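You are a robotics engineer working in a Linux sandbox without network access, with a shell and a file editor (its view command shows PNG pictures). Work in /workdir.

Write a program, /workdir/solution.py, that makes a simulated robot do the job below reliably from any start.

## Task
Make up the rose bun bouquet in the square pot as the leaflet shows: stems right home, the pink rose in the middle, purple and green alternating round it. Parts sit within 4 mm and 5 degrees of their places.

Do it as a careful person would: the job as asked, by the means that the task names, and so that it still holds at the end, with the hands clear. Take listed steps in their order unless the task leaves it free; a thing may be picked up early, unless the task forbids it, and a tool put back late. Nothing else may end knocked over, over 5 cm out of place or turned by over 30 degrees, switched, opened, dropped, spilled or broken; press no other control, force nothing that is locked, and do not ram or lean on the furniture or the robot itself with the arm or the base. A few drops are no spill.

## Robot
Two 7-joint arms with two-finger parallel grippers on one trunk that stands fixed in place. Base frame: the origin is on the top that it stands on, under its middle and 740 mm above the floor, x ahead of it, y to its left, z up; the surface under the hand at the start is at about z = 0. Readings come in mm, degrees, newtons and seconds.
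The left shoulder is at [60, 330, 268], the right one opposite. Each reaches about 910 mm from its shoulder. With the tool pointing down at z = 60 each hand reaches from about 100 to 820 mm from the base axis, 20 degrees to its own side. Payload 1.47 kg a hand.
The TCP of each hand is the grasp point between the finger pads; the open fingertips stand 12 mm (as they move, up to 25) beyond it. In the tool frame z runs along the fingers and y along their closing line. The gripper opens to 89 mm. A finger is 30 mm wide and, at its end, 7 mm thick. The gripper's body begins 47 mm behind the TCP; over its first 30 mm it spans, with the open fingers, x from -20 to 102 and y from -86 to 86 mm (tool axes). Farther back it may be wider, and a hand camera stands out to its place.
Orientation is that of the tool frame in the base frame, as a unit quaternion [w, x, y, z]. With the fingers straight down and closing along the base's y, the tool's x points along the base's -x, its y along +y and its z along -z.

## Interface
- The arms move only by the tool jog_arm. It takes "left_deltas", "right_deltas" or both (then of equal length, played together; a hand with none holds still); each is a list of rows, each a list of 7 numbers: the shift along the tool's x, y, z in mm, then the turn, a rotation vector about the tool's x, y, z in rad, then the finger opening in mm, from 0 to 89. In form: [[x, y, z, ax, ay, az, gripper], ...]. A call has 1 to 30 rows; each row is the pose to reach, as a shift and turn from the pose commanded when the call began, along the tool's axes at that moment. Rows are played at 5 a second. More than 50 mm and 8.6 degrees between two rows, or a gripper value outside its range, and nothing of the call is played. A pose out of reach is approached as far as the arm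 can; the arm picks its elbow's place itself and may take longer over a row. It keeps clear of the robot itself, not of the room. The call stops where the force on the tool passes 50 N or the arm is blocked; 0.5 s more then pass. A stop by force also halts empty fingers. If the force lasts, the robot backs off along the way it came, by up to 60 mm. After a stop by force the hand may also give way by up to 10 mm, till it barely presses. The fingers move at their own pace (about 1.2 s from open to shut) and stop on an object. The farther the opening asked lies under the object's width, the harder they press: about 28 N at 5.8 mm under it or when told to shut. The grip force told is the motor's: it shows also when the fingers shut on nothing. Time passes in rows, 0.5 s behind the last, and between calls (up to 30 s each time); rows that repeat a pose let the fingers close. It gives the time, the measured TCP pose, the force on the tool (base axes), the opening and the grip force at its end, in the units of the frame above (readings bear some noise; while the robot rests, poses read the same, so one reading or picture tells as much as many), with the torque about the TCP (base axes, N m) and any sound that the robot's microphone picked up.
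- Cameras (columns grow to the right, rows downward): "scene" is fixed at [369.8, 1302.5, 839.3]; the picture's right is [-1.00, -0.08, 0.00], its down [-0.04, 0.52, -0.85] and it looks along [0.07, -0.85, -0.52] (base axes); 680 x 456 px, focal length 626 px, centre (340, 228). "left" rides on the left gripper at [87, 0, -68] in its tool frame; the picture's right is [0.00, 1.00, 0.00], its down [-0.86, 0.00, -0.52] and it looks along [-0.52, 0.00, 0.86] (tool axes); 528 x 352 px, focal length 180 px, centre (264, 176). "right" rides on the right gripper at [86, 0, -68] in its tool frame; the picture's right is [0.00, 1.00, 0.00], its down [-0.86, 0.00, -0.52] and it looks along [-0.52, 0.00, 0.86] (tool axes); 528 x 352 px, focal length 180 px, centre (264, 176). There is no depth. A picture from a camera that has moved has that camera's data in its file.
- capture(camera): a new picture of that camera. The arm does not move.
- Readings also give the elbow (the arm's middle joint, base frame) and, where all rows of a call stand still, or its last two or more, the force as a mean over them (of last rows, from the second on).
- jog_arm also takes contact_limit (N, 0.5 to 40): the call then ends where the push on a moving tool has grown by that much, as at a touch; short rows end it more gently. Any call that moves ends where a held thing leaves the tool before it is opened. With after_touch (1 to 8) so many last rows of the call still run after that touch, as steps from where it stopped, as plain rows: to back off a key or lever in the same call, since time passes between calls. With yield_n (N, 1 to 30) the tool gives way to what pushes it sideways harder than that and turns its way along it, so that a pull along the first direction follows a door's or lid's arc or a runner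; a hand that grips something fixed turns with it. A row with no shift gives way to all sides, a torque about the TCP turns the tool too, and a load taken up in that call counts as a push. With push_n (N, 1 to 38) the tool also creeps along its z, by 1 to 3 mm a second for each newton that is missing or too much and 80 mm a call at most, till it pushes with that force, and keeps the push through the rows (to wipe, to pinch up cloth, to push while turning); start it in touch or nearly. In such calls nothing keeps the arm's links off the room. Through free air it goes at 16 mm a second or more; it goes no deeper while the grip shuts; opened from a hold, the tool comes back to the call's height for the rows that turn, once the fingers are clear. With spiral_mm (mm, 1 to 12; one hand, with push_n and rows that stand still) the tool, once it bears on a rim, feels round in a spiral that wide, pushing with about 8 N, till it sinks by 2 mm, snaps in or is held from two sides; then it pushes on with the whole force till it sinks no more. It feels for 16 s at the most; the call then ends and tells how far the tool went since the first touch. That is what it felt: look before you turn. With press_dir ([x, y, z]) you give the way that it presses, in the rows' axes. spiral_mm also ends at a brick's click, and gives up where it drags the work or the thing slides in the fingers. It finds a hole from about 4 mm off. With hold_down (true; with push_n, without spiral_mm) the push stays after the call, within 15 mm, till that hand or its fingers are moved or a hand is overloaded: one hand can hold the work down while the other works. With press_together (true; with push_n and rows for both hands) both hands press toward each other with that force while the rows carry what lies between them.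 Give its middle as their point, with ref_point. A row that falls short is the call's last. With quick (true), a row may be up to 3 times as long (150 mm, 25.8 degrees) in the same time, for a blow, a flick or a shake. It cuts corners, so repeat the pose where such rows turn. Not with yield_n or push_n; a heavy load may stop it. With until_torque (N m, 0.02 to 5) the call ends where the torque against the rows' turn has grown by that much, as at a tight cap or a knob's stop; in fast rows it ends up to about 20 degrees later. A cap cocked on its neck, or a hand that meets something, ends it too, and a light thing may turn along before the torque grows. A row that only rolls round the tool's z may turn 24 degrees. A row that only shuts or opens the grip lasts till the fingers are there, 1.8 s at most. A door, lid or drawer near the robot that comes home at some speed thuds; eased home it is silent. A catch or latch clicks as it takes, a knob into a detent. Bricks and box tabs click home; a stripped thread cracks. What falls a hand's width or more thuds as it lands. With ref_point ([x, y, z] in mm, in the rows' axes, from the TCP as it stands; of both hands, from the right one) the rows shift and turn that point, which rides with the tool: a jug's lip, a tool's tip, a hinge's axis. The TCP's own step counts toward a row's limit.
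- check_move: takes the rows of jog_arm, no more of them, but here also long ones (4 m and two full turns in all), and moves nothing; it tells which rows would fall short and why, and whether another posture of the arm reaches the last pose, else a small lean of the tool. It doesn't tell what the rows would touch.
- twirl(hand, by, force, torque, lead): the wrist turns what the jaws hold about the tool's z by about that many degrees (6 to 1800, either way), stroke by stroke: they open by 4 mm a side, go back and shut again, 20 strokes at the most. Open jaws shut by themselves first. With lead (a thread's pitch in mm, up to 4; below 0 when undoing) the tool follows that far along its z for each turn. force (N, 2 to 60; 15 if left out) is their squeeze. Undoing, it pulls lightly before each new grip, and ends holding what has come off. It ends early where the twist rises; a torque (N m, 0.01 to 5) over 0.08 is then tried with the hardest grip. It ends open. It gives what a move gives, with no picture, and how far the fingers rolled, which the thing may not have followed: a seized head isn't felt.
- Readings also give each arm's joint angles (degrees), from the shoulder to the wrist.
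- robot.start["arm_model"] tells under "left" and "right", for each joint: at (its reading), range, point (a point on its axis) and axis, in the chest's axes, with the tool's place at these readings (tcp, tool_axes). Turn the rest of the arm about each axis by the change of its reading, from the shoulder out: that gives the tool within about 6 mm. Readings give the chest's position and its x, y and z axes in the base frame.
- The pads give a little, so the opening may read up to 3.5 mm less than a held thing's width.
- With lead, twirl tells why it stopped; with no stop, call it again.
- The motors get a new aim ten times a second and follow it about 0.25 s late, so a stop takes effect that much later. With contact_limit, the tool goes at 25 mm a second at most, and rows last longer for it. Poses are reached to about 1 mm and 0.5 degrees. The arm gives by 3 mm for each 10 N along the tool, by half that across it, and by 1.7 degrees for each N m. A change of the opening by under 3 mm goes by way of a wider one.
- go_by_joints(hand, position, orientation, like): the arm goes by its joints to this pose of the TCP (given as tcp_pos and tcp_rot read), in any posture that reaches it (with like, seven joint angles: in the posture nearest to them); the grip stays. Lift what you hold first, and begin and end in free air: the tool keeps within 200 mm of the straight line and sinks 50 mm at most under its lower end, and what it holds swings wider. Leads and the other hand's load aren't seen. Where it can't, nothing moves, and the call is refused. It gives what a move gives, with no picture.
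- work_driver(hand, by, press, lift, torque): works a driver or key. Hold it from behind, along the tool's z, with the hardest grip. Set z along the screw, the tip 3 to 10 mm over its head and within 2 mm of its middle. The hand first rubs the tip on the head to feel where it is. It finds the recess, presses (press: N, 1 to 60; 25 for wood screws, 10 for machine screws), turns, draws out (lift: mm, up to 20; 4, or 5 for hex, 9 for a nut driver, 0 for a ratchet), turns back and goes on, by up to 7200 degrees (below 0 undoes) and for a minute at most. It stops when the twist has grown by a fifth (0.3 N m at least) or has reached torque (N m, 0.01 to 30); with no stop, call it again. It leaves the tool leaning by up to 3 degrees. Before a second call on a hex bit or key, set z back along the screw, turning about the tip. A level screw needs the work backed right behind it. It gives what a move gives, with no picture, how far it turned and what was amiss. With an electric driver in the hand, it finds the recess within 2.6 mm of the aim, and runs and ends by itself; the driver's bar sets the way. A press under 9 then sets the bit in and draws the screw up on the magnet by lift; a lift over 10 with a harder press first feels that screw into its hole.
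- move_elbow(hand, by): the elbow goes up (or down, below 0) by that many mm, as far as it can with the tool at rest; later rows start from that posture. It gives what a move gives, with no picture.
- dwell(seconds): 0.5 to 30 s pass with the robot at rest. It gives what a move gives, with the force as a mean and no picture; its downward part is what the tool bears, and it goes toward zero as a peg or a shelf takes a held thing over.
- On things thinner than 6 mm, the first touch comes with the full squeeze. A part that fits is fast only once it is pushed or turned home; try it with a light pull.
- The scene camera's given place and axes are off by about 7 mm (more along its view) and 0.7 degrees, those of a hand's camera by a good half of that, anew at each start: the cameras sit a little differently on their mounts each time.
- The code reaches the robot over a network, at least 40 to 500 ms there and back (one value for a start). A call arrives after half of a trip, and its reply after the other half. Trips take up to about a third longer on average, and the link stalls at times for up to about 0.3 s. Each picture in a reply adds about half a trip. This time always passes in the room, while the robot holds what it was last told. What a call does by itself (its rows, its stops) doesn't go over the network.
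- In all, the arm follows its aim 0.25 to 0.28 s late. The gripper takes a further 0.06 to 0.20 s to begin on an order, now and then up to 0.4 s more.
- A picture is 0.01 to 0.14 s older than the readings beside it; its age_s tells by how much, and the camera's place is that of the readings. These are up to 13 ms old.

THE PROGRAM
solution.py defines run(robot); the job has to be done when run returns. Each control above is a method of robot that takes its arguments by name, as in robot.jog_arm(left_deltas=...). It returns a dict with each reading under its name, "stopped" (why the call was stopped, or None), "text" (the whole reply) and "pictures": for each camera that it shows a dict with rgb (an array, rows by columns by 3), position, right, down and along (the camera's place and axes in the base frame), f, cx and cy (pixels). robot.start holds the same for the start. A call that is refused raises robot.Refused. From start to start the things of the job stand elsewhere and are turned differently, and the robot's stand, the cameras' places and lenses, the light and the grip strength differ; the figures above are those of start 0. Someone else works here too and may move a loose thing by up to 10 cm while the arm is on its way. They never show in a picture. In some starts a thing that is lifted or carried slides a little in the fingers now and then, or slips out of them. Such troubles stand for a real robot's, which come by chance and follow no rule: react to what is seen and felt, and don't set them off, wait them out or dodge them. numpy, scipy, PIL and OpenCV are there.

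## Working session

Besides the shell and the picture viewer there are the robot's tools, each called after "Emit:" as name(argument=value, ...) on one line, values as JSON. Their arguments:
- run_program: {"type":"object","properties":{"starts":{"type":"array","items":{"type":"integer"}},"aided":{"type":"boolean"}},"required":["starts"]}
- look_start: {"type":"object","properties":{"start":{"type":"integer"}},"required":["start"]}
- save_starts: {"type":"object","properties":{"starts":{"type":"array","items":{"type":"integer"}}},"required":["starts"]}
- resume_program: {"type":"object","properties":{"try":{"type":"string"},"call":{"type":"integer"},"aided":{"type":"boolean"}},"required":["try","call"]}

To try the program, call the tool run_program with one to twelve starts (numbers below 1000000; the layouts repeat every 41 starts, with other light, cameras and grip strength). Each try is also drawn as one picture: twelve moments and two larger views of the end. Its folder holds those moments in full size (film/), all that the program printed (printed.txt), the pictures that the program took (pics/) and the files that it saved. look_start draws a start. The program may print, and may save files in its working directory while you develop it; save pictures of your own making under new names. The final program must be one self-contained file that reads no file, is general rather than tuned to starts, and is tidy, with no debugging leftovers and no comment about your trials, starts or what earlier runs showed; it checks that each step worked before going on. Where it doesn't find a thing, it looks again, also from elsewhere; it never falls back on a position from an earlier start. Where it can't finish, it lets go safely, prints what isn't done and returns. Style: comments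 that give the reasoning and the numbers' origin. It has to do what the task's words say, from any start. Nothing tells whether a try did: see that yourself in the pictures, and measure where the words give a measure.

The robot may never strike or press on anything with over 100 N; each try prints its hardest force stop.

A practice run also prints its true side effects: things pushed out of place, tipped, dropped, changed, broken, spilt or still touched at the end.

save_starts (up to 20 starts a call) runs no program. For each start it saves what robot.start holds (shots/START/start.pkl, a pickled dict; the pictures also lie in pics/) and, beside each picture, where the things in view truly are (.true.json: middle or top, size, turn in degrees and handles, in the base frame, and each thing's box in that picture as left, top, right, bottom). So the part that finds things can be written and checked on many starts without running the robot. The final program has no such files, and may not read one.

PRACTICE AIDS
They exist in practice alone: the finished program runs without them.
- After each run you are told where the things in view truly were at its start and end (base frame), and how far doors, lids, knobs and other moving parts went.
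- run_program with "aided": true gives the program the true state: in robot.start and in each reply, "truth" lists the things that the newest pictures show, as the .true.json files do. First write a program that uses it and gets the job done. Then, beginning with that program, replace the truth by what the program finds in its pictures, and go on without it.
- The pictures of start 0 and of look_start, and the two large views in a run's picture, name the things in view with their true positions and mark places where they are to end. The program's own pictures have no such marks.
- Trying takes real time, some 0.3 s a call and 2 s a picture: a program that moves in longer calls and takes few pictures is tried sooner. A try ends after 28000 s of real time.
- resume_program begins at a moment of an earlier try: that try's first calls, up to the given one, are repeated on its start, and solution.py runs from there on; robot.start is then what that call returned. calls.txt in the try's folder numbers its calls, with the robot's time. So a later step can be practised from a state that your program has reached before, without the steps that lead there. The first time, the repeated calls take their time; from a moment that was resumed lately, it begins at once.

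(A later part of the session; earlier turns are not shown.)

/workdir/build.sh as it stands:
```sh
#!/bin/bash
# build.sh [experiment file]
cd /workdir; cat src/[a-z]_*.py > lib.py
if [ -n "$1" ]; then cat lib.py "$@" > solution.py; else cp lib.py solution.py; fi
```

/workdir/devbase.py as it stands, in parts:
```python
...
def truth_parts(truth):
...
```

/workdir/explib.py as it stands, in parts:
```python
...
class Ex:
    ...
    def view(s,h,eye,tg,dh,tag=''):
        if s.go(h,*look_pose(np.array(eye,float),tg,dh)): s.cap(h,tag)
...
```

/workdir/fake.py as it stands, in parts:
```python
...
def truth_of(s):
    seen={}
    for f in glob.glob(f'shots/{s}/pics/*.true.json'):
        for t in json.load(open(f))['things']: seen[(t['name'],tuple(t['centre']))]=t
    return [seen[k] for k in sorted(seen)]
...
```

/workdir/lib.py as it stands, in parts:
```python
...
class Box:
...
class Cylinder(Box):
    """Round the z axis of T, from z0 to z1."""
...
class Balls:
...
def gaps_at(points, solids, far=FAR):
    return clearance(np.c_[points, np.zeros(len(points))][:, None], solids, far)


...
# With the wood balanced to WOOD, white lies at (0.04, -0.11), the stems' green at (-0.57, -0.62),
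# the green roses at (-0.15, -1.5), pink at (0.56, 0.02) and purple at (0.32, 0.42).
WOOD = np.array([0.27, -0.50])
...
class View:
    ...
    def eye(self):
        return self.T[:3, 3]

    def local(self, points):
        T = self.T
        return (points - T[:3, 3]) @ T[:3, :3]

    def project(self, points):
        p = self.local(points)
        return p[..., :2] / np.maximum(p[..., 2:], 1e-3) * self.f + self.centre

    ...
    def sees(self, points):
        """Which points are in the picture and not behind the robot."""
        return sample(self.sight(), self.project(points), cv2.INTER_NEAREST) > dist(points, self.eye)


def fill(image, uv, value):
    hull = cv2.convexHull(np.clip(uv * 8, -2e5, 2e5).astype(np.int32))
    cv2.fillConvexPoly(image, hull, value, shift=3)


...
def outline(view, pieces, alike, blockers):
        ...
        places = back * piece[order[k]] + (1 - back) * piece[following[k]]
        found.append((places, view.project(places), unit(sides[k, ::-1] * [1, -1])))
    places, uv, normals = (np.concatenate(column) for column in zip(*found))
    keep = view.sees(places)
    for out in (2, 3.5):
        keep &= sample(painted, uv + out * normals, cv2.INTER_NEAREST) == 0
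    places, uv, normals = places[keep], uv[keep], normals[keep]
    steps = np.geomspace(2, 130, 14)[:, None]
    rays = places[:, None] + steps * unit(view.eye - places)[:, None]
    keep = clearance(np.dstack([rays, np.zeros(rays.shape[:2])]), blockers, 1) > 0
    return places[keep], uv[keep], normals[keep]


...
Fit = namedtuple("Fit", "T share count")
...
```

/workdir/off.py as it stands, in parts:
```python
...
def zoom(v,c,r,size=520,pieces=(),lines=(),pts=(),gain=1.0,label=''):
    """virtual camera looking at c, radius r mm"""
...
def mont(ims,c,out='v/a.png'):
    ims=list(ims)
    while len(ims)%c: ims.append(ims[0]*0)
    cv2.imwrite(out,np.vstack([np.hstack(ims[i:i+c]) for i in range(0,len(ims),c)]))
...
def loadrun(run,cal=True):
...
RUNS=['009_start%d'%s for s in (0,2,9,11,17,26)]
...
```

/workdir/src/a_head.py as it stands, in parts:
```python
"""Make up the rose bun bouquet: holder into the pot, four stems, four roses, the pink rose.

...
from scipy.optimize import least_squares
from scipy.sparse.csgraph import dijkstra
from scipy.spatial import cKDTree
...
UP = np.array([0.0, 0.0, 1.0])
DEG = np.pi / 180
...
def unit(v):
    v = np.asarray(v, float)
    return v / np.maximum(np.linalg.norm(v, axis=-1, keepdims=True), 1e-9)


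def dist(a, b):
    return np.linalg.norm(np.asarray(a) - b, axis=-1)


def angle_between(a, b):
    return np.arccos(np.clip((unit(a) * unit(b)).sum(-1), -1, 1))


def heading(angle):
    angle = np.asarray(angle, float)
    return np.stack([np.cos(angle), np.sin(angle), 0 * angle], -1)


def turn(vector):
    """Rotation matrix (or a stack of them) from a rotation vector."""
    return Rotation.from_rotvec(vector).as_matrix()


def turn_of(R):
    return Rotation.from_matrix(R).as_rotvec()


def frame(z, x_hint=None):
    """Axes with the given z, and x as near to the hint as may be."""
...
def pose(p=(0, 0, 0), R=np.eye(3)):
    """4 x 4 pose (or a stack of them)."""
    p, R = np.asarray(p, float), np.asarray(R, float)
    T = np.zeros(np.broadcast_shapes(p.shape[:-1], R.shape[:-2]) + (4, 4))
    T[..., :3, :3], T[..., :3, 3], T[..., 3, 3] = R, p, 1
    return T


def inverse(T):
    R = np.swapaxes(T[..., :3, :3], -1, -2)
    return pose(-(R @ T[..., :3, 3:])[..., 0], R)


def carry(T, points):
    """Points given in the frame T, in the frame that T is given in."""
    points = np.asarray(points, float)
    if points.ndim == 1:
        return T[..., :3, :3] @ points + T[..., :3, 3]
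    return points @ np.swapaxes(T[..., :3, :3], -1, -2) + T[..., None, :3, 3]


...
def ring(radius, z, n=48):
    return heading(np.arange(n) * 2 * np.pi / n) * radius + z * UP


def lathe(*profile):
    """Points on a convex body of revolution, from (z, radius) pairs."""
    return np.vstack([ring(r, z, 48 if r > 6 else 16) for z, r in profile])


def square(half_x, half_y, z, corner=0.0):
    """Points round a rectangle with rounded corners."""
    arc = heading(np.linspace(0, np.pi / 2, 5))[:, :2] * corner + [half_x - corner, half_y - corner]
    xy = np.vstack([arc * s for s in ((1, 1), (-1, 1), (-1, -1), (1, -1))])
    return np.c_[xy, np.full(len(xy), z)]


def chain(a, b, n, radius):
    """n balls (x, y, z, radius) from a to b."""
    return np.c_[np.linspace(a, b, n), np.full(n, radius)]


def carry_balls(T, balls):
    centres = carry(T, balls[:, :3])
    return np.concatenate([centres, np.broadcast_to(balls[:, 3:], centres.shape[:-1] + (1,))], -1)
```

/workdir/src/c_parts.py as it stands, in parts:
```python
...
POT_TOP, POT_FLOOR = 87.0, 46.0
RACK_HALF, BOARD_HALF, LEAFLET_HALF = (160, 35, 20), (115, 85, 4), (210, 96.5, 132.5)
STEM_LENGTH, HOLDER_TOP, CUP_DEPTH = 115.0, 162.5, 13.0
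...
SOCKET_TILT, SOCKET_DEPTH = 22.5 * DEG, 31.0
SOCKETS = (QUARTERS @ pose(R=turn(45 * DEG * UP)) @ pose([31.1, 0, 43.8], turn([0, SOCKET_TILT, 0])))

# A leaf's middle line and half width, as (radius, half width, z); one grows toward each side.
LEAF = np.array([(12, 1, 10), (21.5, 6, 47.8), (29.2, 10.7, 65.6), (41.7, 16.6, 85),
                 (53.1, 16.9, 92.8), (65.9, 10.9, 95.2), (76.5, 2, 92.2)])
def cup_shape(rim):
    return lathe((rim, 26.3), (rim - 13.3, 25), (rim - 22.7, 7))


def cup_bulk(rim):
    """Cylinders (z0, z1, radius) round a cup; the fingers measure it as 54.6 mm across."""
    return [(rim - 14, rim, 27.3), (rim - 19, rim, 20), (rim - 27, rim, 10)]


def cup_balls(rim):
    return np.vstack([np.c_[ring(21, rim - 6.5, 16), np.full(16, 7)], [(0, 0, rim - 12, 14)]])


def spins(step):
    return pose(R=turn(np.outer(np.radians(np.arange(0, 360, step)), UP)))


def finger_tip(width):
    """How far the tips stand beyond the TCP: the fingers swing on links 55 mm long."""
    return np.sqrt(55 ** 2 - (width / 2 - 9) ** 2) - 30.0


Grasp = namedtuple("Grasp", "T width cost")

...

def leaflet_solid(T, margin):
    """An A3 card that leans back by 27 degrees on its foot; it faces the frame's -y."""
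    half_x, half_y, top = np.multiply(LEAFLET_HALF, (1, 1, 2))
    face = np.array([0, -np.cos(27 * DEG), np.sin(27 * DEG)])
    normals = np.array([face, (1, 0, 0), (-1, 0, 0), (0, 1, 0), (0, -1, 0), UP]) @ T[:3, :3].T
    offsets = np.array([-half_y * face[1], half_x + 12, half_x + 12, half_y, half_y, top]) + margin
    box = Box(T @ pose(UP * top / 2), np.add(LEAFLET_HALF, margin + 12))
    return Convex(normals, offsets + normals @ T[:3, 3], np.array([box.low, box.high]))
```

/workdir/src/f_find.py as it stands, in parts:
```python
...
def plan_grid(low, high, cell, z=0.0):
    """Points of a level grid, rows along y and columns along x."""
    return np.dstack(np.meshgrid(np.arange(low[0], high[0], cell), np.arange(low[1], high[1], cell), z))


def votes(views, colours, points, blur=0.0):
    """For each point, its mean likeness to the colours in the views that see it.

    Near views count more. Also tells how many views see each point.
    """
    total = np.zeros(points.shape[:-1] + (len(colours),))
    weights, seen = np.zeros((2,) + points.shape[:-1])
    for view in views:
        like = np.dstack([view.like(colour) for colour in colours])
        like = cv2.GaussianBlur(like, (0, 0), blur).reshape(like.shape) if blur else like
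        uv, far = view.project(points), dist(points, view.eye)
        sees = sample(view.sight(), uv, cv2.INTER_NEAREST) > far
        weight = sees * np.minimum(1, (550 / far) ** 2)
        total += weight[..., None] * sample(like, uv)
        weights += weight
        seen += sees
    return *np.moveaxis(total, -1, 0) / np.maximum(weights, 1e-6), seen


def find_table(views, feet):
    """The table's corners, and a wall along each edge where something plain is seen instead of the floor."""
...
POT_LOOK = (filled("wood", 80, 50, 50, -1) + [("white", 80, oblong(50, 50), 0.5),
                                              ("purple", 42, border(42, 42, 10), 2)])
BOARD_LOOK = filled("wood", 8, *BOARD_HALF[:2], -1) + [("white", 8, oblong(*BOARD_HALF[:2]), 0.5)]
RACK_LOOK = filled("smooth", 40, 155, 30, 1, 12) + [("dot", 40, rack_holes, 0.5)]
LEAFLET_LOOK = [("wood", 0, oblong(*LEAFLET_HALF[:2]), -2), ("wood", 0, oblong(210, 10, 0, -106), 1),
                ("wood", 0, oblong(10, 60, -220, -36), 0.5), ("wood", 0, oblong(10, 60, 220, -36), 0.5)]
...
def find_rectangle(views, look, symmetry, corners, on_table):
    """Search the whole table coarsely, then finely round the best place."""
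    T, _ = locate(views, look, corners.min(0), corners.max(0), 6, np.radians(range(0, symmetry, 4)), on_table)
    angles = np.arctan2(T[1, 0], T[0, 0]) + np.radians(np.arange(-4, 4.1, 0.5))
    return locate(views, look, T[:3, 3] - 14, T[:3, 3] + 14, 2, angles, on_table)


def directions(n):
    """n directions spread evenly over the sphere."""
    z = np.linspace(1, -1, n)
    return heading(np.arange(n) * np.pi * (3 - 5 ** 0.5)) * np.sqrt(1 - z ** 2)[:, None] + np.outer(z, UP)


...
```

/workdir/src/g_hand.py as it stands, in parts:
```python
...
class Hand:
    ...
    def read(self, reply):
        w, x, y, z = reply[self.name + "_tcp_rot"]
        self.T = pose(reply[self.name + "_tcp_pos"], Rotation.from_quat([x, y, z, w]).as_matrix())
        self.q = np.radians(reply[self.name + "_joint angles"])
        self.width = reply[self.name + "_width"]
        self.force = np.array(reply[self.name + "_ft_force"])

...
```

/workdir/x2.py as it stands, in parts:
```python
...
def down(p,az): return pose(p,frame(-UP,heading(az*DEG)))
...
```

```bash
cd /workdir; python3 - <<'E'
s=open('src/c_parts.py').read()
i=s.index('Grasp = namedtuple'); j=s.index('def leaflet_solid')
s=s[:i]+'''# T: the tool's pose in the part's frame; exact: whether the camera then sees the part's lower end
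# and what it goes into, as is needed to fit it. The other grasps only serve to lay a part out anew.
Grasp = namedtuple("Grasp", "T width cost exact")


def grasp(lean, height, past, width, cost, exact, spin=0.0):
    """A way to hold a part.

    The tool leans from the part's axis by so many degrees (above 0: with its camera toward the
    part's lower end), aims at the axis at that height, and its fingertips reach so far past it.
    """
    R = turn(spin * DEG * UP) @ turn([0, lean * DEG, 0]) @ np.diag([1.0, -1, -1])
    return Grasp(pose(height * UP + (past - finger_tip(width)) * R[:, 2], R), width, cost, exact)


class Part:
    """A loose thing. shape: convex pieces as cameras see it; bulk and balls: as arms avoid it.

    symmetry: the turns that leave it the same; depth: how far it goes into what takes it up;
    entry: how long its straight way there is; squeeze: how far under its width the fingers are sent.
    """
    roughness = 0.0  # pixels by which the real outline strays from the shape's
    symmetry = spins(15)
    squeeze = 9.0  # the full grip

    def __init__(self, T, colour=None):
        self.T, self.colour = T, colour or self.colour
        self.seat = None  # once it is fitted, its pose in the holder's frame

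    def moved_to(self, T):
        return type(self)(T, self.colour)

    @property
    def centre(self):
        return carry(self.T, self.middle * UP)

    @property
    def tilt(self):
        return angle_between(self.T[:3, 2], UP)

    def pieces(self):
        return [carry(self.T, piece) for piece in self.shape]

    def solids(self):
        return [Cylinder(self.T, *sizes) for sizes in self.bulk]


class Pot(Part):
    name, colour, middle = "pot", "white", 50.0
    shape = [np.vstack([square(44.2, 44.2, 0, 7.5), square(50.1, 50.1, 86, 7.5)])]
    marks = np.vstack([ring(60, POT_TOP, 8), ring(50, 0, 4)])

    def solids(self):
        return [Box(self.T @ pose(UP * POT_TOP / 2), (50, 50, POT_TOP / 2))]


class Stem(Part):
    name, colour, middle = "stem", "stem", 85.0
    shape = [cup_shape(STEM_LENGTH), lathe((92.3, 7), (83.7, 3.35)),
             lathe((0, 2), (3, 3.35), (90, 3.35))]
    bulk = cup_bulk(STEM_LENGTH) + [(0, 90, 3.3)]
    balls = np.vstack([cup_balls(STEM_LENGTH), chain(3 * UP, 87 * UP, 13, 3.3)])
    marks = np.vstack([ring(24, STEM_LENGTH, 5), np.outer([10, 40, 70], UP)])
    depth, entry = SOCKET_DEPTH, 110.0
    # Loose, it lies on its tip and on the rim of its cup.
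    rest = pose([-57, 0, 2.8], turn([0, 77.7 * DEG, 0]))
    # Across the cup where possible; by the rod when the cup is hemmed in or lies face down.
    grasps = ([grasp(lean, 108.5, 11, 54, abs(lean - 30) / 40, True) for lean in (0, 15, 25, 35, 45, 58)]
              + [grasp(lean, 108.5, 11, 54, 0.5, False) for lean in (78, 100, -60, -78, -100, -120)]
              + [grasp(lean, 58, 7, 7, 1.5, False) for lean in (65, 80, 100, -80, -100)]
              + [grasp(lean, 50, 6, 7, 2, False) for lean in (-120, -135, -150)])


class Holder(Part):
    name, colour, middle = "holder", "stem", 95.0
    leaves = [carry(T, np.vstack([LEAF[i:i + 2], LEAF[i:i + 2] * [1, -1, 1]]))
              for T in QUARTERS for i in range(len(LEAF) - 1)]
    shape = [cup_shape(HOLDER_TOP), lathe((12, 4.2), (142, 4.2)),
             np.vstack([square(41.8, 41.8, 2.2, 6), square(41.8, 41.8, 11.7, 6)])] + leaves
    bulk = cup_bulk(HOLDER_TOP) + [(0, 140, 4.2), (0, 47, 39)]
    leaf_points = np.vstack([carry(T, p * [1, side, 1]) for T in QUARTERS for side in (-0.85, 0, 0.85)
                             for p in (LEAF[1:], (LEAF[1:] + LEAF[:-1]) / 2)])
    leaf_balls = np.c_[leaf_points, np.full(len(leaf_points), 4)]
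    balls = np.vstack([cup_balls(HOLDER_TOP), chain(25 * UP, 135 * UP, 8, 6), leaf_balls[::3]]
                      + [carry_balls(T, chain((36, -36, 6), (36, 24, 6), 6, 6)) for T in QUARTERS])
    marks = np.vstack([ring(24, HOLDER_TOP, 4), ring(66, 96, 4)])
    symmetry, depth, entry, rest = QUARTERS, POT_TOP - POT_FLOOR, 80.0, pose()
    # The cup has twelve flats, one toward each leaf.
    grasps = [grasp(lean, HOLDER_TOP - 6.5, 11, 54.6, abs(lean) / 10, abs(lean) < 45, spin)
              for lean in (0, 20, -20, 40, 65) for spin in (0, 30, 60)]

    def solids(self):
        return super().solids() + [Box(self.T @ pose(6 * UP), (42, 42, 6)),
                                   Balls(carry_balls(self.T, self.leaf_balls))]


class Rose(Part):
    middle, roughness = 19.0, 1.0
    shape = [lathe((0, 17.5), (6, 19.6), (17, 21.2), (26, 19.5), (36, 12.5), (40.5, 7))]
    bulk = [(0, 30, 23.5), (0, 41, 16)]
    balls = np.vstack([np.c_[ring(13, 8, 8), np.full(8, 8)], [(0, 0, 22, 22)]])
    marks = np.vstack([ring(18, 20, 5), 40 * UP])
    depth, entry, rest = CUP_DEPTH, 70.0, pose()
    squeeze = 3.3  # some 13 N: enough for a bun, and gentle on it
    # The fingertips stay 5 mm and more over the rim of the cup that the rose goes into.
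    grasps = [grasp(lean, height, 0, 46.8, abs(lean) / 12, True)
              for lean, height in ((0, 20), (14, 22), (-14, 22), (26, 24), (-26, 24))]

    @property
    def name(self):
        return self.colour + " rose"


'''+s[j:]
s=s.replace('''# A leaf's middle''','''STEM_SEATS = SOCKETS @ pose(-SOCKET_DEPTH * UP)
IN_CUP, ON_TOP = pose((STEM_LENGTH - CUP_DEPTH) * UP), pose((HOLDER_TOP - CUP_DEPTH) * UP)
IN_POT = pose(POT_FLOOR * UP)

# A leaf's middle''').replace("turn([0, SOCKET_TILT, 0])))\n\n","turn([0, SOCKET_TILT, 0])))\n")
open('src/c_parts.py','w').write(s)

s=open('src/f_find.py').read()
i=s.index('def directions(n)')
s=s[:i]+'''ROSE_COLOURS = ("green", "purple", "pink")
COLOURS = ("stem",) + ROSE_COLOURS


def colour_blobs(views, corners, on_table):
    """For each colour, the places over the table where it is densest, the best first.

    Also gives the cells of a 10 mm grid that are full of the stems' green.
    """
    grid = plan_grid(corners.min(0), corners.max(0), 10)
    cells = grid + np.arange(10, 330, 10)[:, None, None, None] * UP
    inside = np.broadcast_to(on_table(grid, 0), cells.shape[:3])
    volumes = np.zeros((len(COLOURS) + 1,) + inside.shape)
    volumes[:, inside] = votes(views, COLOURS, cells[inside])
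    volumes = ndimage.uniform_filter(volumes[:-1] * (volumes[-1] >= 3), (1, 2, 3, 3))
    blobs = {}
    for colour, volume in zip(COLOURS, volumes):
        peaks = (volume == ndimage.maximum_filter(volume, 5)) & (volume > 0.4)
        # A cup or a rose stands out from what is round it; a leaf within a plant does not.
        alone = volume - ndimage.uniform_filter(volume, 11, mode="constant")
        blobs[colour] = cells[peaks][np.argsort(-alone[peaks])]
    return blobs, cells[volumes[0] > 0.5]


def directions(n):
    """n directions spread evenly over the sphere."""
    z = np.linspace(1, -1, n)
    return heading(np.arange(n) * np.pi * (3 - 5 ** 0.5)) * np.sqrt(1 - z ** 2)[:, None] + np.outer(z, UP)


def densest(views, colour, near):
    """The middle of the blob of that colour near a point."""
    steps = np.arange(-28, 29, 4.0)
    cube = near + np.stack(np.meshgrid(steps, steps, steps), -1)
    weight = votes(views, [colour], cube)[0] ** 4 * (dist(cube, near) < 29) * (cube[..., 2] > 0) + 1e-9
    return (cube * weight[..., None]).sum((0, 1, 2)) / weight.sum()


def stalk_guesses(views, cup, rim):
    """Likely poses of a stem or holder that has its cup there, by which way its rod runs."""
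    axes = directions(2500)
    axes = axes[cup[2] - (rim - 9) * axes[:, 2] > -8]
    T = pose(cup, frame(axes)) @ pose((9 - rim) * UP)
    score = votes(views, ["stem"], carry(T, np.outer(np.linspace(rim - 38, 15, 8), UP)), 0.8)[0].mean(1)
    guesses = []
    while len(guesses) < 3 and score.max(initial=0) > 0.05:
        guesses.append(T[score.argmax()])
        score[angle_between(axes, guesses[-1][:3, 2]) < 25 * DEG] = 0
    return guesses


def turned_by_leaves(views, T):
    """The holder's pose, turned about its axis so that its leaves lie on green."""
    turned = T @ spins(3)[:30]
    return turned[votes(views, ["stem"], carry(turned, Holder.leaf_points))[0].mean(1).argmax()]


def clutter(cells):
    """An upright cylinder round each heap of cells: the plant, the ball of twine."""
    links = cKDTree(cells[:, :2]).sparse_distance_matrix(cKDTree(cells[:, :2]), 25)
    count, heap = connected_components(links)
    solids = []
    for points in (cells[heap == k] for k in range(count) if (heap == k).sum() >= 10):
        middle, radius = cv2.minEnclosingCircle(points[:, :2].astype(np.float32))
        # Thin outer leaves do not fill a cell; the larger the heap, the more is added for them.
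        solids.append(Cylinder(pose([*middle, 0]), 0, 1.15 * points[:, 2].max() + 5, 1.2 * radius + 5))
    return solids


'''
open('src/f_find.py','w').write(s)
s=open('src/a_head.py').read()
s=s.replace("import dijkstra","import connected_components, dijkstra")
open('src/a_head.py','w').write(s)
E
cat > src/g_stock.py <<'E'
# ------------------------------------------------------------------ what is where

# How far a part may be expected to shift and turn from where it is thought to be: along the base's
# axes if it stands in the room, along the tool's if it is held.
ANY_WAY = (6, 6, 6, 0.2, 0.2, 0.2)
SLIDING = (6, 6, 0.3, 0.005, 0.005, 0.15)
IN_FINGERS = (3, 0.7, 3, 0.05, 0.15, 0.05)
# A part that is where it is thought to be has over half its outline on edges; by chance, a third is.
GOOD_SHARE = 0.45
KIT = {"pot": 1, "holder": 1, "stem": 4, "green rose": 2, "purple rose": 2, "pink rose": 1}


class Stock:
    """The things on the table, as a set of views shows them."""

    def __init__(self, views, corners):
        self.corners, self.parts = corners, []
        leaflet, self.board, rack = (find_rectangle(views, look, symmetry, corners, self.on_table)[0]
                                     for look, symmetry in ((LEAFLET_LOOK, 360), (BOARD_LOOK, 180),
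                                                            (RACK_LOOK, 180)))
        self.fixtures = [leaflet_solid(leaflet, 8), Box(self.board @ pose(4 * UP), BOARD_HALF),
                         Box(rack @ pose(20 * UP), np.add(RACK_HALF, (2, 1, 0)))]
        blobs, green_cells = colour_blobs(views, corners, self.on_table)
        self.find_holder(views, blobs["stem"])
        if self.begun:
            self.find_fitted(views)
        else:
            pot = Pot(find_rectangle(views, POT_LOOK, 90, corners, self.on_table)[0])
            self.adopt(views, [pot], SLIDING)
        self.find_stems(views, blobs["stem"])
        for colour in ROSE_COLOURS:
            self.find_roses(views, colour, blobs[colour])
        self.fixtures += clutter(green_cells[gaps_at(green_cells, self.solids()) > 25])

    def named(self, name):
        return [part for part in self.parts if part.name == name]

    def missing(self):
        return [name for name, count in KIT.items() if len(self.named(name)) < count]

    @property
    def begun(self):
        return any(holder.seat is not None for holder in self.named("holder"))

    def solids(self, *but):
        return self.fixtures + [solid for part in self.parts if part not in but for solid in part.solids()]

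    def on_table(self, points, margin):
        sides = unit(self.corners[[1, 3]] - self.corners[0])
        half = dist(self.corners[[1, 3]], self.corners[0]) / 2
        return (np.abs((points - self.corners.mean(0)) @ sides.T) < half - margin).all(-1)

    def over_board(self, points):
        """How far within the board's edge the points lie, seen from above."""
        return (BOARD_HALF[:2] - np.abs(carry(inverse(self.board), points)[..., :2])).min(-1)

    def fit(self, part, views, slack, axes=np.eye(3), reaches=(10, 6, 3, 2, 2)):
        alike = [piece for other in self.parts if other is not part and other.colour == part.colour
                 for piece in other.pieces()]
        if part.roughness:
            # A rose is nearly round, and its outline says little about how it is turned.
            slack = np.minimum(slack, (9, 9, 9, 0.03, 0.03, 0.03))
        return fit(views, part, slack, axes, reaches, alike, self.solids(part))

    def adopt(self, views, guesses, slack):
        """Fit each guess to the nearest views; take the best one into stock if it fits well."""
        best, found = Fit(None, GOOD_SHARE, 0), None
        for part in guesses:
            near = sorted((v for v in views if v.sees(part.centre)), key=lambda v: dist(v.eye, part.centre))
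            result = self.fit(part, near[:9], slack, reaches=(4, 3, 2, 2))
            # Pictures are coarse from up here, so a wrong shape on a green heap finds many edges too;
            # but the right one has its colour along its axis and none in the air round it.
            if result.share > best.share and result.count > 60:
                best, found = result, part
        if found:
            found.T = best.T
            found.share = best.share
            self.parts.append(found)
        return found

    def unexplained(self, points):
        """Those of the points that belong to nothing in stock, as it grows."""
        return (p for p in points if gaps_at(p[None], self.fixtures[:1])[0] > 0 and
                gaps_at(p[None], [s for part in self.parts for s in part.solids()])[0] > 4)

    def find_holder(self, views, blobs):
        """It stands on the table or in the pot; failing that, it lies anyhow."""
        cups = [densest(views, "stem", p) for p in self.unexplained(blobs[:20])]
        upright = [pose([*cup[:2], floor]) for cup in cups for floor in (0, POT_FLOOR)
                   if abs(cup[2] - floor - HOLDER_TOP + 9) < 15]
        holder = self.adopt(views, [Holder(turned_by_leaves(views, T)) for T in upright], SLIDING)
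        if holder and holder.T[2, 3] > POT_FLOOR / 2:
            self.seat(holder, np.eye(4))
            self.parts.append(Pot(None))
            self.seat(self.parts[-1], inverse(IN_POT))
        elif not holder:
            self.adopt(views, [Holder(turned_by_leaves(views, T)) for cup in cups
                               for T in stalk_guesses(views, cup, HOLDER_TOP)], ANY_WAY)

    def find_fitted(self, views):
        """Which sockets have their stems already, and which cups their roses."""
        holder = self.named("holder")[0]
        rose_seats = [ON_TOP]
        for seat in STEM_SEATS:
            cup = carry(holder.T @ seat, ring(16, STEM_LENGTH - 7, 8))
            if np.sum(votes(views, COLOURS, cup)[:-1], 0).mean() > 0.8:
                self.parts.append(Stem(None))
                self.seat(self.parts[-1], seat)
                rose_seats.append(seat @ IN_CUP)
        for seat in rose_seats:
            likeness = np.mean(votes(views, ROSE_COLOURS, carry(holder.T @ seat, ring(8, 24, 6)))[:-1], 1)
            if likeness.max() > 0.6:
                self.parts.append(Rose(None, ROSE_COLOURS[likeness.argmax()]))
                self.seat(self.parts[-1], seat)

    def find_stems(self, views, blobs):
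        for blob in self.unexplained(blobs[:30]):
            if len(self.named("stem")) < KIT["stem"]:
                cup = densest(views, "stem", blob)
                self.adopt(views, [Stem(T) for T in stalk_guesses(views, cup, STEM_LENGTH)], ANY_WAY)

    def find_roses(self, views, colour, blobs):
        for blob in self.unexplained(blobs[:6]):
            if len(self.named(colour + " rose")) < KIT[colour + " rose"]:
                self.adopt(views, [Rose(pose(densest(views, colour, blob) - Rose.middle * UP), colour)], ANY_WAY)

    def seat(self, part, seat):
        """Note that the part is fitted, with that pose in the holder's frame."""
        part.seat, part.T = seat, self.named("holder")[0].T @ seat

    def put_at(self, part, T):
        """Note a part's pose; the holder takes along what is fitted to it."""
        part.T = T
        if isinstance(part, Holder):
            for other in self.parts:
                if other.seat is not None:
                    self.seat(other, other.seat)


E
git mv 2>/dev/null; mv src/g_hand.py src/h_hand.py; mv src/h_room.py src/j_room.py; ./build.sh
cat >> off.py <<'E'
def compare(parts,tp):
    out=[]
    for p in parts:
        t=min([t for t in tp if t.name==p.name],key=lambda t:dist(t.centre,p.centre))
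        sp=(np.degrees(turn_of(t.T[:3,:3].T@p.T[:3,:3])[2])+45)%90-45 if p.name in('pot','holder') else np.degrees(angle_between(t.T[:3,2],p.T[:3,2]))
        out.append(f"{p.name[:3]}{getattr(p,'share',0):.2f}:{np.round(p.centre-t.centre).astype(int)}/{sp:.0f}")
    return ' '.join(out)
E
cat > t3.py <<'E'
from fake import *
for r in RUNS:
    s=int(r.split('start')[1]); V=loadrun(r); corners,w=find_table(V,feet); t0=time.time()
    st=Stock(V,corners); parts,fix,_=truth_parts(truth_of(s))
    print(r,round(time.time()-t0,1),st.missing(),compare(st.parts,parts)); print('    ',[(np.round(c.T[:2,3]),np.round(c.half[1:]*[1,2])) for c in st.fixtures[3:]])
E
python3 t3.py
```

```text
009_start0 6.6 ['stem'] hol0.91:[1 1 0]/0 pot0.79:[0 1 0]/0 ste0.74:[0 1 0]/1 gre1.00:[ 0  0 -1]/0 gre1.00:[-2  1 -1]/0 pur1.00:[1 2 0]/0 pur1.00:[-2  1 -1]/0 pin1.00:[ 0 -1 -1]/0
     [(array([ 219., -493.]), array([135., 189.])), (array([644., 107.]), array([30., 74.])), (array([824., 145.]), array([42., 86.])), (array([769., 402.]), array([27., 62.])), (array([1029.,  382.]), array([242., 316.])), (array([485., 323.]), array([ 41., 223.])), (array([514., 412.]), array([ 32., 154.]))]
009_start2 5.6 [] hol0.94:[1 0 0]/0 pot0.88:[0 0 0]/0 ste0.78:[10 -8 -5]/31 ste0.59:[0 0 1]/2 ste0.67:[1 2 0]/2 ste0.77:[0 0 0]/2 gre1.00:[ 3  0 -1]/0 gre1.00:[0 0 0]/0 pur1.00:[-1  0  0]/0 pur0.91:[ 0  2 -1]/0 pin1.00:[2 1 0]/0
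     [(array([214., 452.]), array([222., 327.])), (array([ 141., -135.]), array([ 76., 223.]))]
009_start9 7.3 ['stem'] hol0.93:[0 0 0]/0 pot0.62:[0 0 0]/-0 ste0.78:[0 0 1]/2 ste0.83:[-1  0 -2]/2 ste0.73:[1 0 1]/1 gre1.00:[1 0 0]/0 gre0.99:[1 1 0]/0 pur1.00:[-1  0  0]/0 pur1.00:[-2 -1  0]/0 pin1.00:[-1  1  0]/0
     [(array([-320.,   94.]), array([198., 316.])), (array([535., 934.]), array([ 62., 143.])), (array([200., 239.]), array([ 37., 178.])), (array([330.,  74.]), array([ 32., 154.]))]
009_start11 5.1 ['stem'] hol0.93:[-1  0  0]/-0 pot0.78:[-1  0  0]/-0 ste0.89:[-1 -1  0]/1 ste0.90:[-3 -6 -4]/5 ste0.81:[ 0 -1  1]/2 gre1.00:[ 0 -1 -1]/0 gre1.00:[-1  1  0]/0 pur1.00:[-1  1  0]/0 pur0.99:[ 1 -1 -1]/0 pin1.00:[ 0  1 -1]/0
     [(array([1020.,  340.]), array([ 97., 132.])), (array([-190.,  380.]), array([193., 235.])), (array([105., 155.]), array([ 32., 132.])), (array([200., -81.]), array([ 58., 223.])), (array([330., 170.]), array([ 24., 178.]))]
009_start17 5.7 ['stem'] hol0.88:[1 1 0]/0 pot0.75:[-1  0  0]/0 ste0.56:[-2 47  8]/173 gre0.99:[-2  0 -2]/0 gre0.99:[-1 -1 -3]/0 pur1.00:[-2  0  0]/0 pur0.99:[ 2 -1  1]/0 pin0.99:[ 2 -1 -1]/0
     [(array([357., 328.]), array([30., 74.])), (array([522., 588.]), array([22., 28.])), (array([422., 773.]), array([30., 74.])), (array([577., 978.]), array([205., 281.])), (array([222., 518.]), array([32., 74.])), (array([ 492., -182.]), array([ 48., 212.])), (array([214., 602.]), array([ 27., 235.]))]
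009_start26 4.9 [] hol0.87:[0 0 0]/-0 pot0.83:[-1  1  0]/0 ste0.83:[0 1 0]/1 ste0.48:[11 15  5]/47 ste0.46:[ -1 -24  27]/103 ste0.70:[-1  0  1]/2 gre1.00:[0 1 0]/0 gre0.99:[-2 -1 -1]/0 pur1.00:[-2  1  0]/0 pur1.00:[-2  2  0]/0 pin1.00:[ 0  0 -2]/0
     [(array([ 661., -545.]), array([115., 154.])), (array([665., 639.]), array([194., 338.])), (array([271., 270.]), array([ 38., 154.])), (array([283., 374.]), array([ 45., 154.])), (array([438., 234.]), array([ 22., 200.]))]
```

```bash
cd /workdir; python3 - <<'E'
s=open('src/f_find.py').read()
i=s.index('def colour_blobs'); j=s.index('def directions(n)')
s=s[:i]+'''def colour_cells(views, colours, corners, on_table, without=()):
    """The cells of a 10 mm grid over the table, and how full each is of each colour."""
    grid = plan_grid(corners.min(0), corners.max(0), 10)
    cells = grid + np.arange(10, 330, 10)[:, None, None, None] * UP
    inside = np.broadcast_to(on_table(grid, 0), cells.shape[:3])
    volumes = np.zeros((len(colours) + 1,) + inside.shape)
    volumes[:, inside] = votes(views, colours, cells[inside], without=without)
    return cells, ndimage.uniform_filter(volumes[:-1] * (volumes[-1] >= 3), (1, 2, 3, 3))


def blobs(cells, volume):
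    """Where a colour is densest. First come those that stand alone, unlike the leaves of a plant."""
    peaks = (volume == ndimage.maximum_filter(volume, 5)) & (volume > 0.55)
    alone = volume - ndimage.uniform_filter(volume, 11, mode="nearest")
    return cells[peaks][np.argsort(-alone[peaks])]


'''+s[j:]
i=s.index('def stalk_guesses'); j=s.index('def turned_by_leaves')
s=s[:i]+'''def stalk_guesses(views, blob, rim):
    """Likely poses of a stem or holder that has its cup near the blob.

    Its cup and rod must lie on green, and the air round the rod must not.
    """
    low = np.r_[blob[:2] - rim - 20, 0]
    cells = np.moveaxis(np.mgrid[:rim / 2 + 10, :rim / 2 + 10, :(blob[2] + rim) / 4 + 5], 0, -1) * 4 + low
    volume = votes(views, ["stem"], cells, 0.7)[0]
    cup = np.vstack([ring(22, 4, 10), ring(16, -5, 5)])
    stalk = np.outer(np.linspace(-28, 22 - rim, 10), UP)
    points = np.vstack([cup, stalk, ring(16, -45, 6), ring(16, -75, 6)])
    weights = np.repeat([1.5 / len(cup), 1 / len(stalk), -0.05], [len(cup), len(stalk), 12])
    turns = frame(directions(1500))
    shifts = np.mgrid[-3:4, -3:4, -3:4].reshape(3, -1).T * 5.0
    at = blob + shifts[np.linalg.norm(shifts, axis=1) < 18]
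    # Its lower end is on the table or in the rack, unless it stands on its cup or lies across something.
    lowest = at[:, None, 2] - (rim - 9) * turns[:, 2, 2]
    k, n = np.nonzero((lowest > -6) & ((lowest < 50) | (turns[:, 2, 2] < -0.95)))
    index = np.rint((at[k, None] + (points @ turns.swapaxes(1, 2))[n] - low) / 4).astype(int)
    score = volume[tuple(np.moveaxis(index.clip(0, np.subtract(volume.shape, 1)), 2, 0))] @ weights
    guesses = []
    while len(guesses) < 3 and score.max(initial=0) > 1:
        best = score.argmax()
        guesses.append(pose(at[k[best]], turns[n[best]]) @ pose((9 - rim) * UP))
        score[turns[n, :, 2] @ turns[n[best], :, 2] > np.cos(20 * DEG)] = 0
    return guesses


'''+s[j:]
i=s.index('def clutter')
s=s[:i]+'''def clutter(cells):
    """Obstacles from heaps of green cells (the plant, the ball of twine), each down to the table."""
    tree = cKDTree(cells[:, :2])
    count, heap = connected_components(tree.sparse_distance_matrix(tree, 25))
    solids = []
    for points in (cells[heap == k] for k in range(count) if (heap == k).sum() >= 10):
        points = np.unique(np.vstack([points * (1, 1, share) for share in np.linspace(0, 1, 9)]) // 20, axis=0)
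        # Thin outer leaves do not fill a cell, so the balls are made larger than the cells.
        solids.append(Balls(np.c_[20 * points + 10, np.full(len(points), 26)]))
    return solids


'''
s=s.replace('''def votes(views, colours, points, blur=0.0):''','''def votes(views, colours, points, blur=0.0, without=()):''')
s=s.replace('''    Near views count more. Also tells how many views see each point.
''','''    Near views count more. Also tells how many views see each point.
    without: convex pieces whose colour is left out.
''')
s=s.replace('''        like = cv2.GaussianBlur(like, (0, 0), blur).reshape''','''        for piece in without:
            if view.local(piece)[:, 2].min() > 15:
                fill(like, view.project(piece), 0)
        like = cv2.GaussianBlur(like, (0, 0), blur).reshape''')
open('src/f_find.py','w').write(s)
s=open('src/g_stock.py').read()
s=s.replace('''        blobs, green_cells = colour_blobs(views, corners, self.on_table)
        self.find_holder(views, blobs["stem"])''','''        cells, (stem_green, *rose_colours) = colour_cells(views, COLOURS, corners, self.on_table)
        self.find_holder(views, blobs(cells, stem_green))''')
s=s.replace('''        self.find_stems(views, blobs["stem"])
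        for colour in ROSE_COLOURS:
            self.find_roses(views, colour, blobs[colour])
        self.fixtures += clutter(green_cells[gaps_at(green_cells, self.solids()) > 25])
''','''        self.find_stems(views, blobs(cells, stem_green))
        for colour, volume in zip(ROSE_COLOURS, rose_colours):
            self.find_roses(views, colour, blobs(cells, volume))
        known = [piece for part in self.parts for piece in part.pieces()]
        cells = cells[colour_cells(views, ["stem"], corners, self.on_table, known)[1][0] > 0.5]
        self.fixtures += clutter(cells[gaps_at(cells, self.solids()) > 15])
''')
s=s.replace('views, blobs):','views, places):').replace('blobs[:','places[:')
s=s.replace('''                cup = densest(views, "stem", blob)
                self.adopt(views, [Stem(T) for T in stalk_guesses(views, cup, STEM_LENGTH)], ANY_WAY)''','''                self.adopt(views, [Stem(T) for T in stalk_guesses(views, blob, STEM_LENGTH)], ANY_WAY)''')
s=s.replace('''            found.share = best.share
''','''            found.share = best.share
''')
open('src/g_stock.py','w').write(s)
E
./build.sh; sed -i 's/\[(np.round(c.T.*/[(c.low.round(),c.high.round()) for c in st.fixtures[3:]])/' t3.py; python3 t3.py
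```

```text
Traceback (most recent call last):
  File "/workdir/t3.py", line 4, in <module>
    st=Stock(V,corners); parts,fix,_=truth_parts(truth_of(s))
  File "/workdir/lib.py", line 1059, in __init__
    self.find_roses(views, colour, blobs(cells, volume))
    ~~~~~~~~~~~~~~~^^^^^^^^^^^^^^^^^^^^^^^^^^^^^^^^^^^^^
  File "/workdir/lib.py", line 1151, in find_roses
    for blob in self.unexplained(places[:6]):
                                 ^^^^^^
NameError: name 'places' is not defined
```

```bash
cd /workdir; sed -i 's/views, colour, blobs):/views, colour, places):/' src/g_stock.py; ./build.sh; python3 t3.py
```

```text
009_start0 7.2 [] hol0.91:[1 1 0]/0 pot0.79:[0 1 0]/0 ste0.65:[ 1  1 -1]/2 ste0.70:[0 1 0]/1 ste0.74:[1 0 0]/1 ste0.61:[-15   3   0]/34 gre1.00:[ 0  0 -1]/0 gre1.00:[-2  1 -1]/0 pur1.00:[1 2 0]/0 pur1.00:[-2  1 -1]/0 pin1.00:[ 0 -1 -1]/0
     [(array([ 144., -616.,  -16.]), array([ 296., -364.,  196.])), (array([824., 264., -16.]), array([1236.,  476.,  296.]))]
009_start2 7.5 [] hol0.94:[1 0 0]/0 pot0.88:[0 0 0]/0 ste0.79:[ 8 -2 -3]/17 ste0.58:[0 0 1]/2 ste0.66:[1 2 0]/2 ste0.77:[0 0 0]/2 gre1.00:[ 3  0 -1]/0 gre1.00:[0 0 0]/0 pur1.00:[-1  0  0]/0 pur0.91:[ 0  2 -1]/0 pin1.00:[2 1 0]/0
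     [(array([124., 244., -16.]), array([316., 656., 316.]))]
009_start9 7.6 [] hol0.93:[0 0 0]/0 pot0.62:[0 0 0]/-0 ste0.78:[ 0  2 -1]/1 ste0.83:[-1  0 -2]/3 ste0.79:[0 0 1]/2 ste0.74:[1 0 1]/1 gre0.99:[1 1 0]/0 gre1.00:[1 0 0]/0 pur1.00:[-1  0  0]/0 pur1.00:[-2 -1  0]/0 pin1.00:[-1  1  0]/0
     [(array([-496.,  -16.,  -16.]), array([-124.,  156.,  296.])), (array([484., 864., -16.]), array([596., 996., 156.]))]
009_start11 7.4 [] hol0.93:[-1  0  0]/-0 pot0.78:[-1  0  0]/-0 ste0.73:[ 0  0 -1]/1 ste0.88:[ 1 -3 -4]/13 ste0.89:[-1 -1  0]/1 ste0.80:[ 1 -1  1]/2 gre1.00:[-1  1  0]/0 gre1.00:[ 0 -1 -1]/0 pur0.99:[ 1 -1 -1]/0 pur1.00:[-1  1  0]/0 pin1.00:[ 0  1 -1]/0
     [(array([924., 284., -16.]), array([1116.,  396.,  136.])), (array([-316.,  224.,  -16.]), array([-64., 536., 236.]))]
009_start17 6.6 [] hol0.88:[1 1 0]/0 pot0.75:[-1  0  0]/0 ste0.75:[1 0 0]/1 ste0.70:[-1  0  1]/2 ste0.69:[0 0 0]/1 ste0.76:[-1  0  0]/2 gre0.99:[-2  0 -2]/0 gre0.99:[-1 -1 -3]/0 pur1.00:[-2  0  0]/0 pur0.99:[ 2 -1  1]/0 pin0.99:[ 2 -1 -1]/0
     [(array([424., 824., -16.]), array([ 736., 1116.,  276.])), (array([ 444., -256.,  -16.]), array([ 556., -124.,  216.]))]
009_start26 6.6 [] hol0.87:[0 0 0]/-0 pot0.83:[-1  1  0]/0 ste0.83:[0 1 0]/1 ste0.63:[-1  0 -1]/4 ste0.73:[ 0 -1 -1]/2 ste0.70:[-1  0  1]/2 gre1.00:[0 1 0]/0 gre0.99:[-2 -1 -1]/0 pur1.00:[-2  1  0]/0 pur1.00:[-2  2  0]/0 pin1.00:[ 0  0 -2]/0
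     [(array([ 544., -636.,  -16.]), array([ 776., -464.,  156.])), (array([484., 524., -16.]), array([816., 756., 316.]))]
```

```bash
cd /workdir; cat > t4.py <<'E'
from fake import *
ims=[]
for r in (RUNS[0],RUNS[1],RUNS[3]):
    s=int(r.split('start')[1]); V=loadrun(r); corners,w=find_table(V,feet)
    st=Stock(V,corners); parts,fix,_=truth_parts(truth_of(s))
    for p in st.named('stem'):
        t=min([t for t in parts if t.name=='stem'],key=lambda t:dist(t.centre,p.centre))
        if angle_between(t.T[:3,2],p.T[:3,2])>.15:
            near = sorted((v for v in V if v.sees(p.centre)), key=lambda v: dist(v.eye, p.centre))
            print(len(near),[round(dist(v.eye,p.centre)) for v in near[:9]], st.fit(t.moved_to(t.T),near[:9],ANY_WAY,reaches=(4,3,2,2))[1:])
            ims+=[zoom(v,p.centre,90,220,pieces=p.pieces()) for v in near[:6]]
mont(ims,6)
E
python3 t4.py
```

```text
8 [464, 547, 555, 597, 622, 662, 664, 814] (0.08666666666666667, 13)
11 [417, 438, 456, 458, 500, 509, 549, 565, 588] (0.4032258064516129, 75)
16 [360, 370, 381, 394, 395, 405, 418, 420, 449] (0.924901185770751, 234)
```

View /workdir/v/a.png

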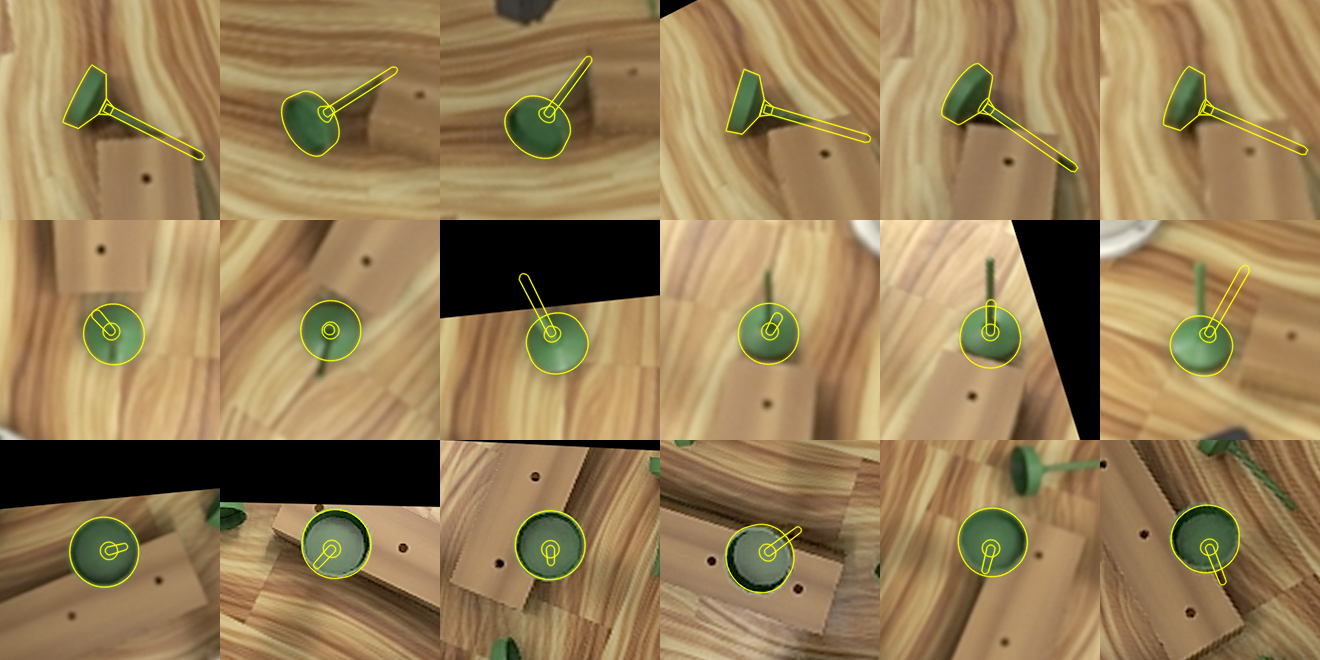

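```bash
cd /workdir; python3 - <<'E'
s=open('src/f_find.py').read()
i=s.index('    turns = frame(directions(1500))'); j=s.index('def turned_by_leaves')
s=s[:i]+'''    shifts = np.mgrid[-4:5, -4:5, -4:5].reshape(3, -1).T * 5.0
    at = blob + shifts[np.linalg.norm(shifts, axis=1) < 21]
    # The ways to rest: the axis, and between which heights the lower end then is. It stands (on the
    # table or in the rack), stands on its cup, lies, or leans on something.
    ways = [(UP[None], -5, 50), (-UP[None], rim - 5, rim + 13), (spins(3)[:, :3, :3] @ Stem.rest[:3, 2], -1, 7),
            (directions(1000), -4, 10), (directions(600), 10, 50)]
    guesses = []
    for axes, lowest, highest in ways:
        end = at[:, None, 2] - (rim - 9) * axes[:, 2]
        k, n = np.nonzero((end > lowest) & (end < highest))
        index = np.rint((at[k, None] + (points @ frame(axes).swapaxes(1, 2))[n] - low) / 4).astype(int)
        score = volume[tuple(np.moveaxis(index.clip(0, np.subtract(volume.shape, 1)), 2, 0))] @ weights
        if score.max(initial=0) > 1:
            guesses.append(pose(at[k[score.argmax()]], frame(axes[n[score.argmax()]])) @ pose((9 - rim) * UP))
    return guesses


'''+s[j:]
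open('src/f_find.py','w').write(s)
s=open('src/g_stock.py').read()
i=s.index('    def adopt'); j=s.index('    def unexplained')
s=s[:i]+'''    def best_fit(self, guesses, views, slack, reaches):
        """The guess that fits the views best, moved to its fitted pose; None if none fits well.

        The likelier guesses come first, and a later one has to be clearly better.
        """
        best, found = GOOD_SHARE, None
        for part in guesses:
            result = self.fit(part, [v for v in views if dist(v.eye, part.centre) < 800], slack, reaches=reaches)
            if result.share > best and result.count > 40:
                best, found = result.share + 0.02, part.moved_to(result.T)
                found.share = result.share
        return found

    def adopt(self, views, guesses, slack):
        found = self.best_fit(guesses, views, slack, (4, 3, 2, 2))
        if found:
            self.parts.append(found)
        return found

'''+s[j:]
open('src/g_stock.py','w').write(s)
E
./build.sh; python3 t3.py | grep -v '^   ' | sed 's/gre.*//'
```

```text
009_start0 8.8 [] hol0.80:[0 1 0]/0 pot0.78:[0 1 0]/0 ste0.65:[1 1 0]/2 ste0.68:[0 1 0]/1 ste0.76:[1 1 0]/1 ste0.62:[-15   3   0]/34 
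009_start2 8.8 [] hol0.89:[1 0 0]/0 pot0.86:[0 0 0]/0 ste0.69:[ 1  1 -1]/0 ste0.63:[0 0 1]/2 ste0.68:[1 2 0]/2 ste0.73:[0 0 0]/2 
009_start9 9.2 [] hol0.84:[0 0 0]/0 pot0.58:[0 0 0]/-0 ste0.76:[ 0  1 -1]/1 ste0.81:[-1  0 -1]/2 ste0.79:[0 0 1]/2 ste0.73:[1 0 1]/1 
009_start11 9.0 [] hol0.90:[0 0 0]/-0 pot0.80:[-1  0  0]/-0 ste0.67:[0 0 0]/1 ste0.83:[-1 -6 -2]/6 ste0.79:[-1 -1  0]/1 ste0.79:[ 0 -1  0]/2 
009_start17 7.8 [] hol0.83:[1 1 0]/0 pot0.73:[-1  0  0]/0 ste0.70:[1 0 0]/1 ste0.69:[-1  0  1]/2 ste0.71:[0 0 0]/1 ste0.73:[-1  0  0]/1 
009_start26 7.8 [] hol0.84:[0 0 0]/-0 pot0.83:[-1  1  0]/0 ste0.83:[0 1 0]/1 ste0.59:[-1  0 -1]/4 ste0.71:[ 0 -1 -1]/2 ste0.67:[-1  0  1]/2 
```

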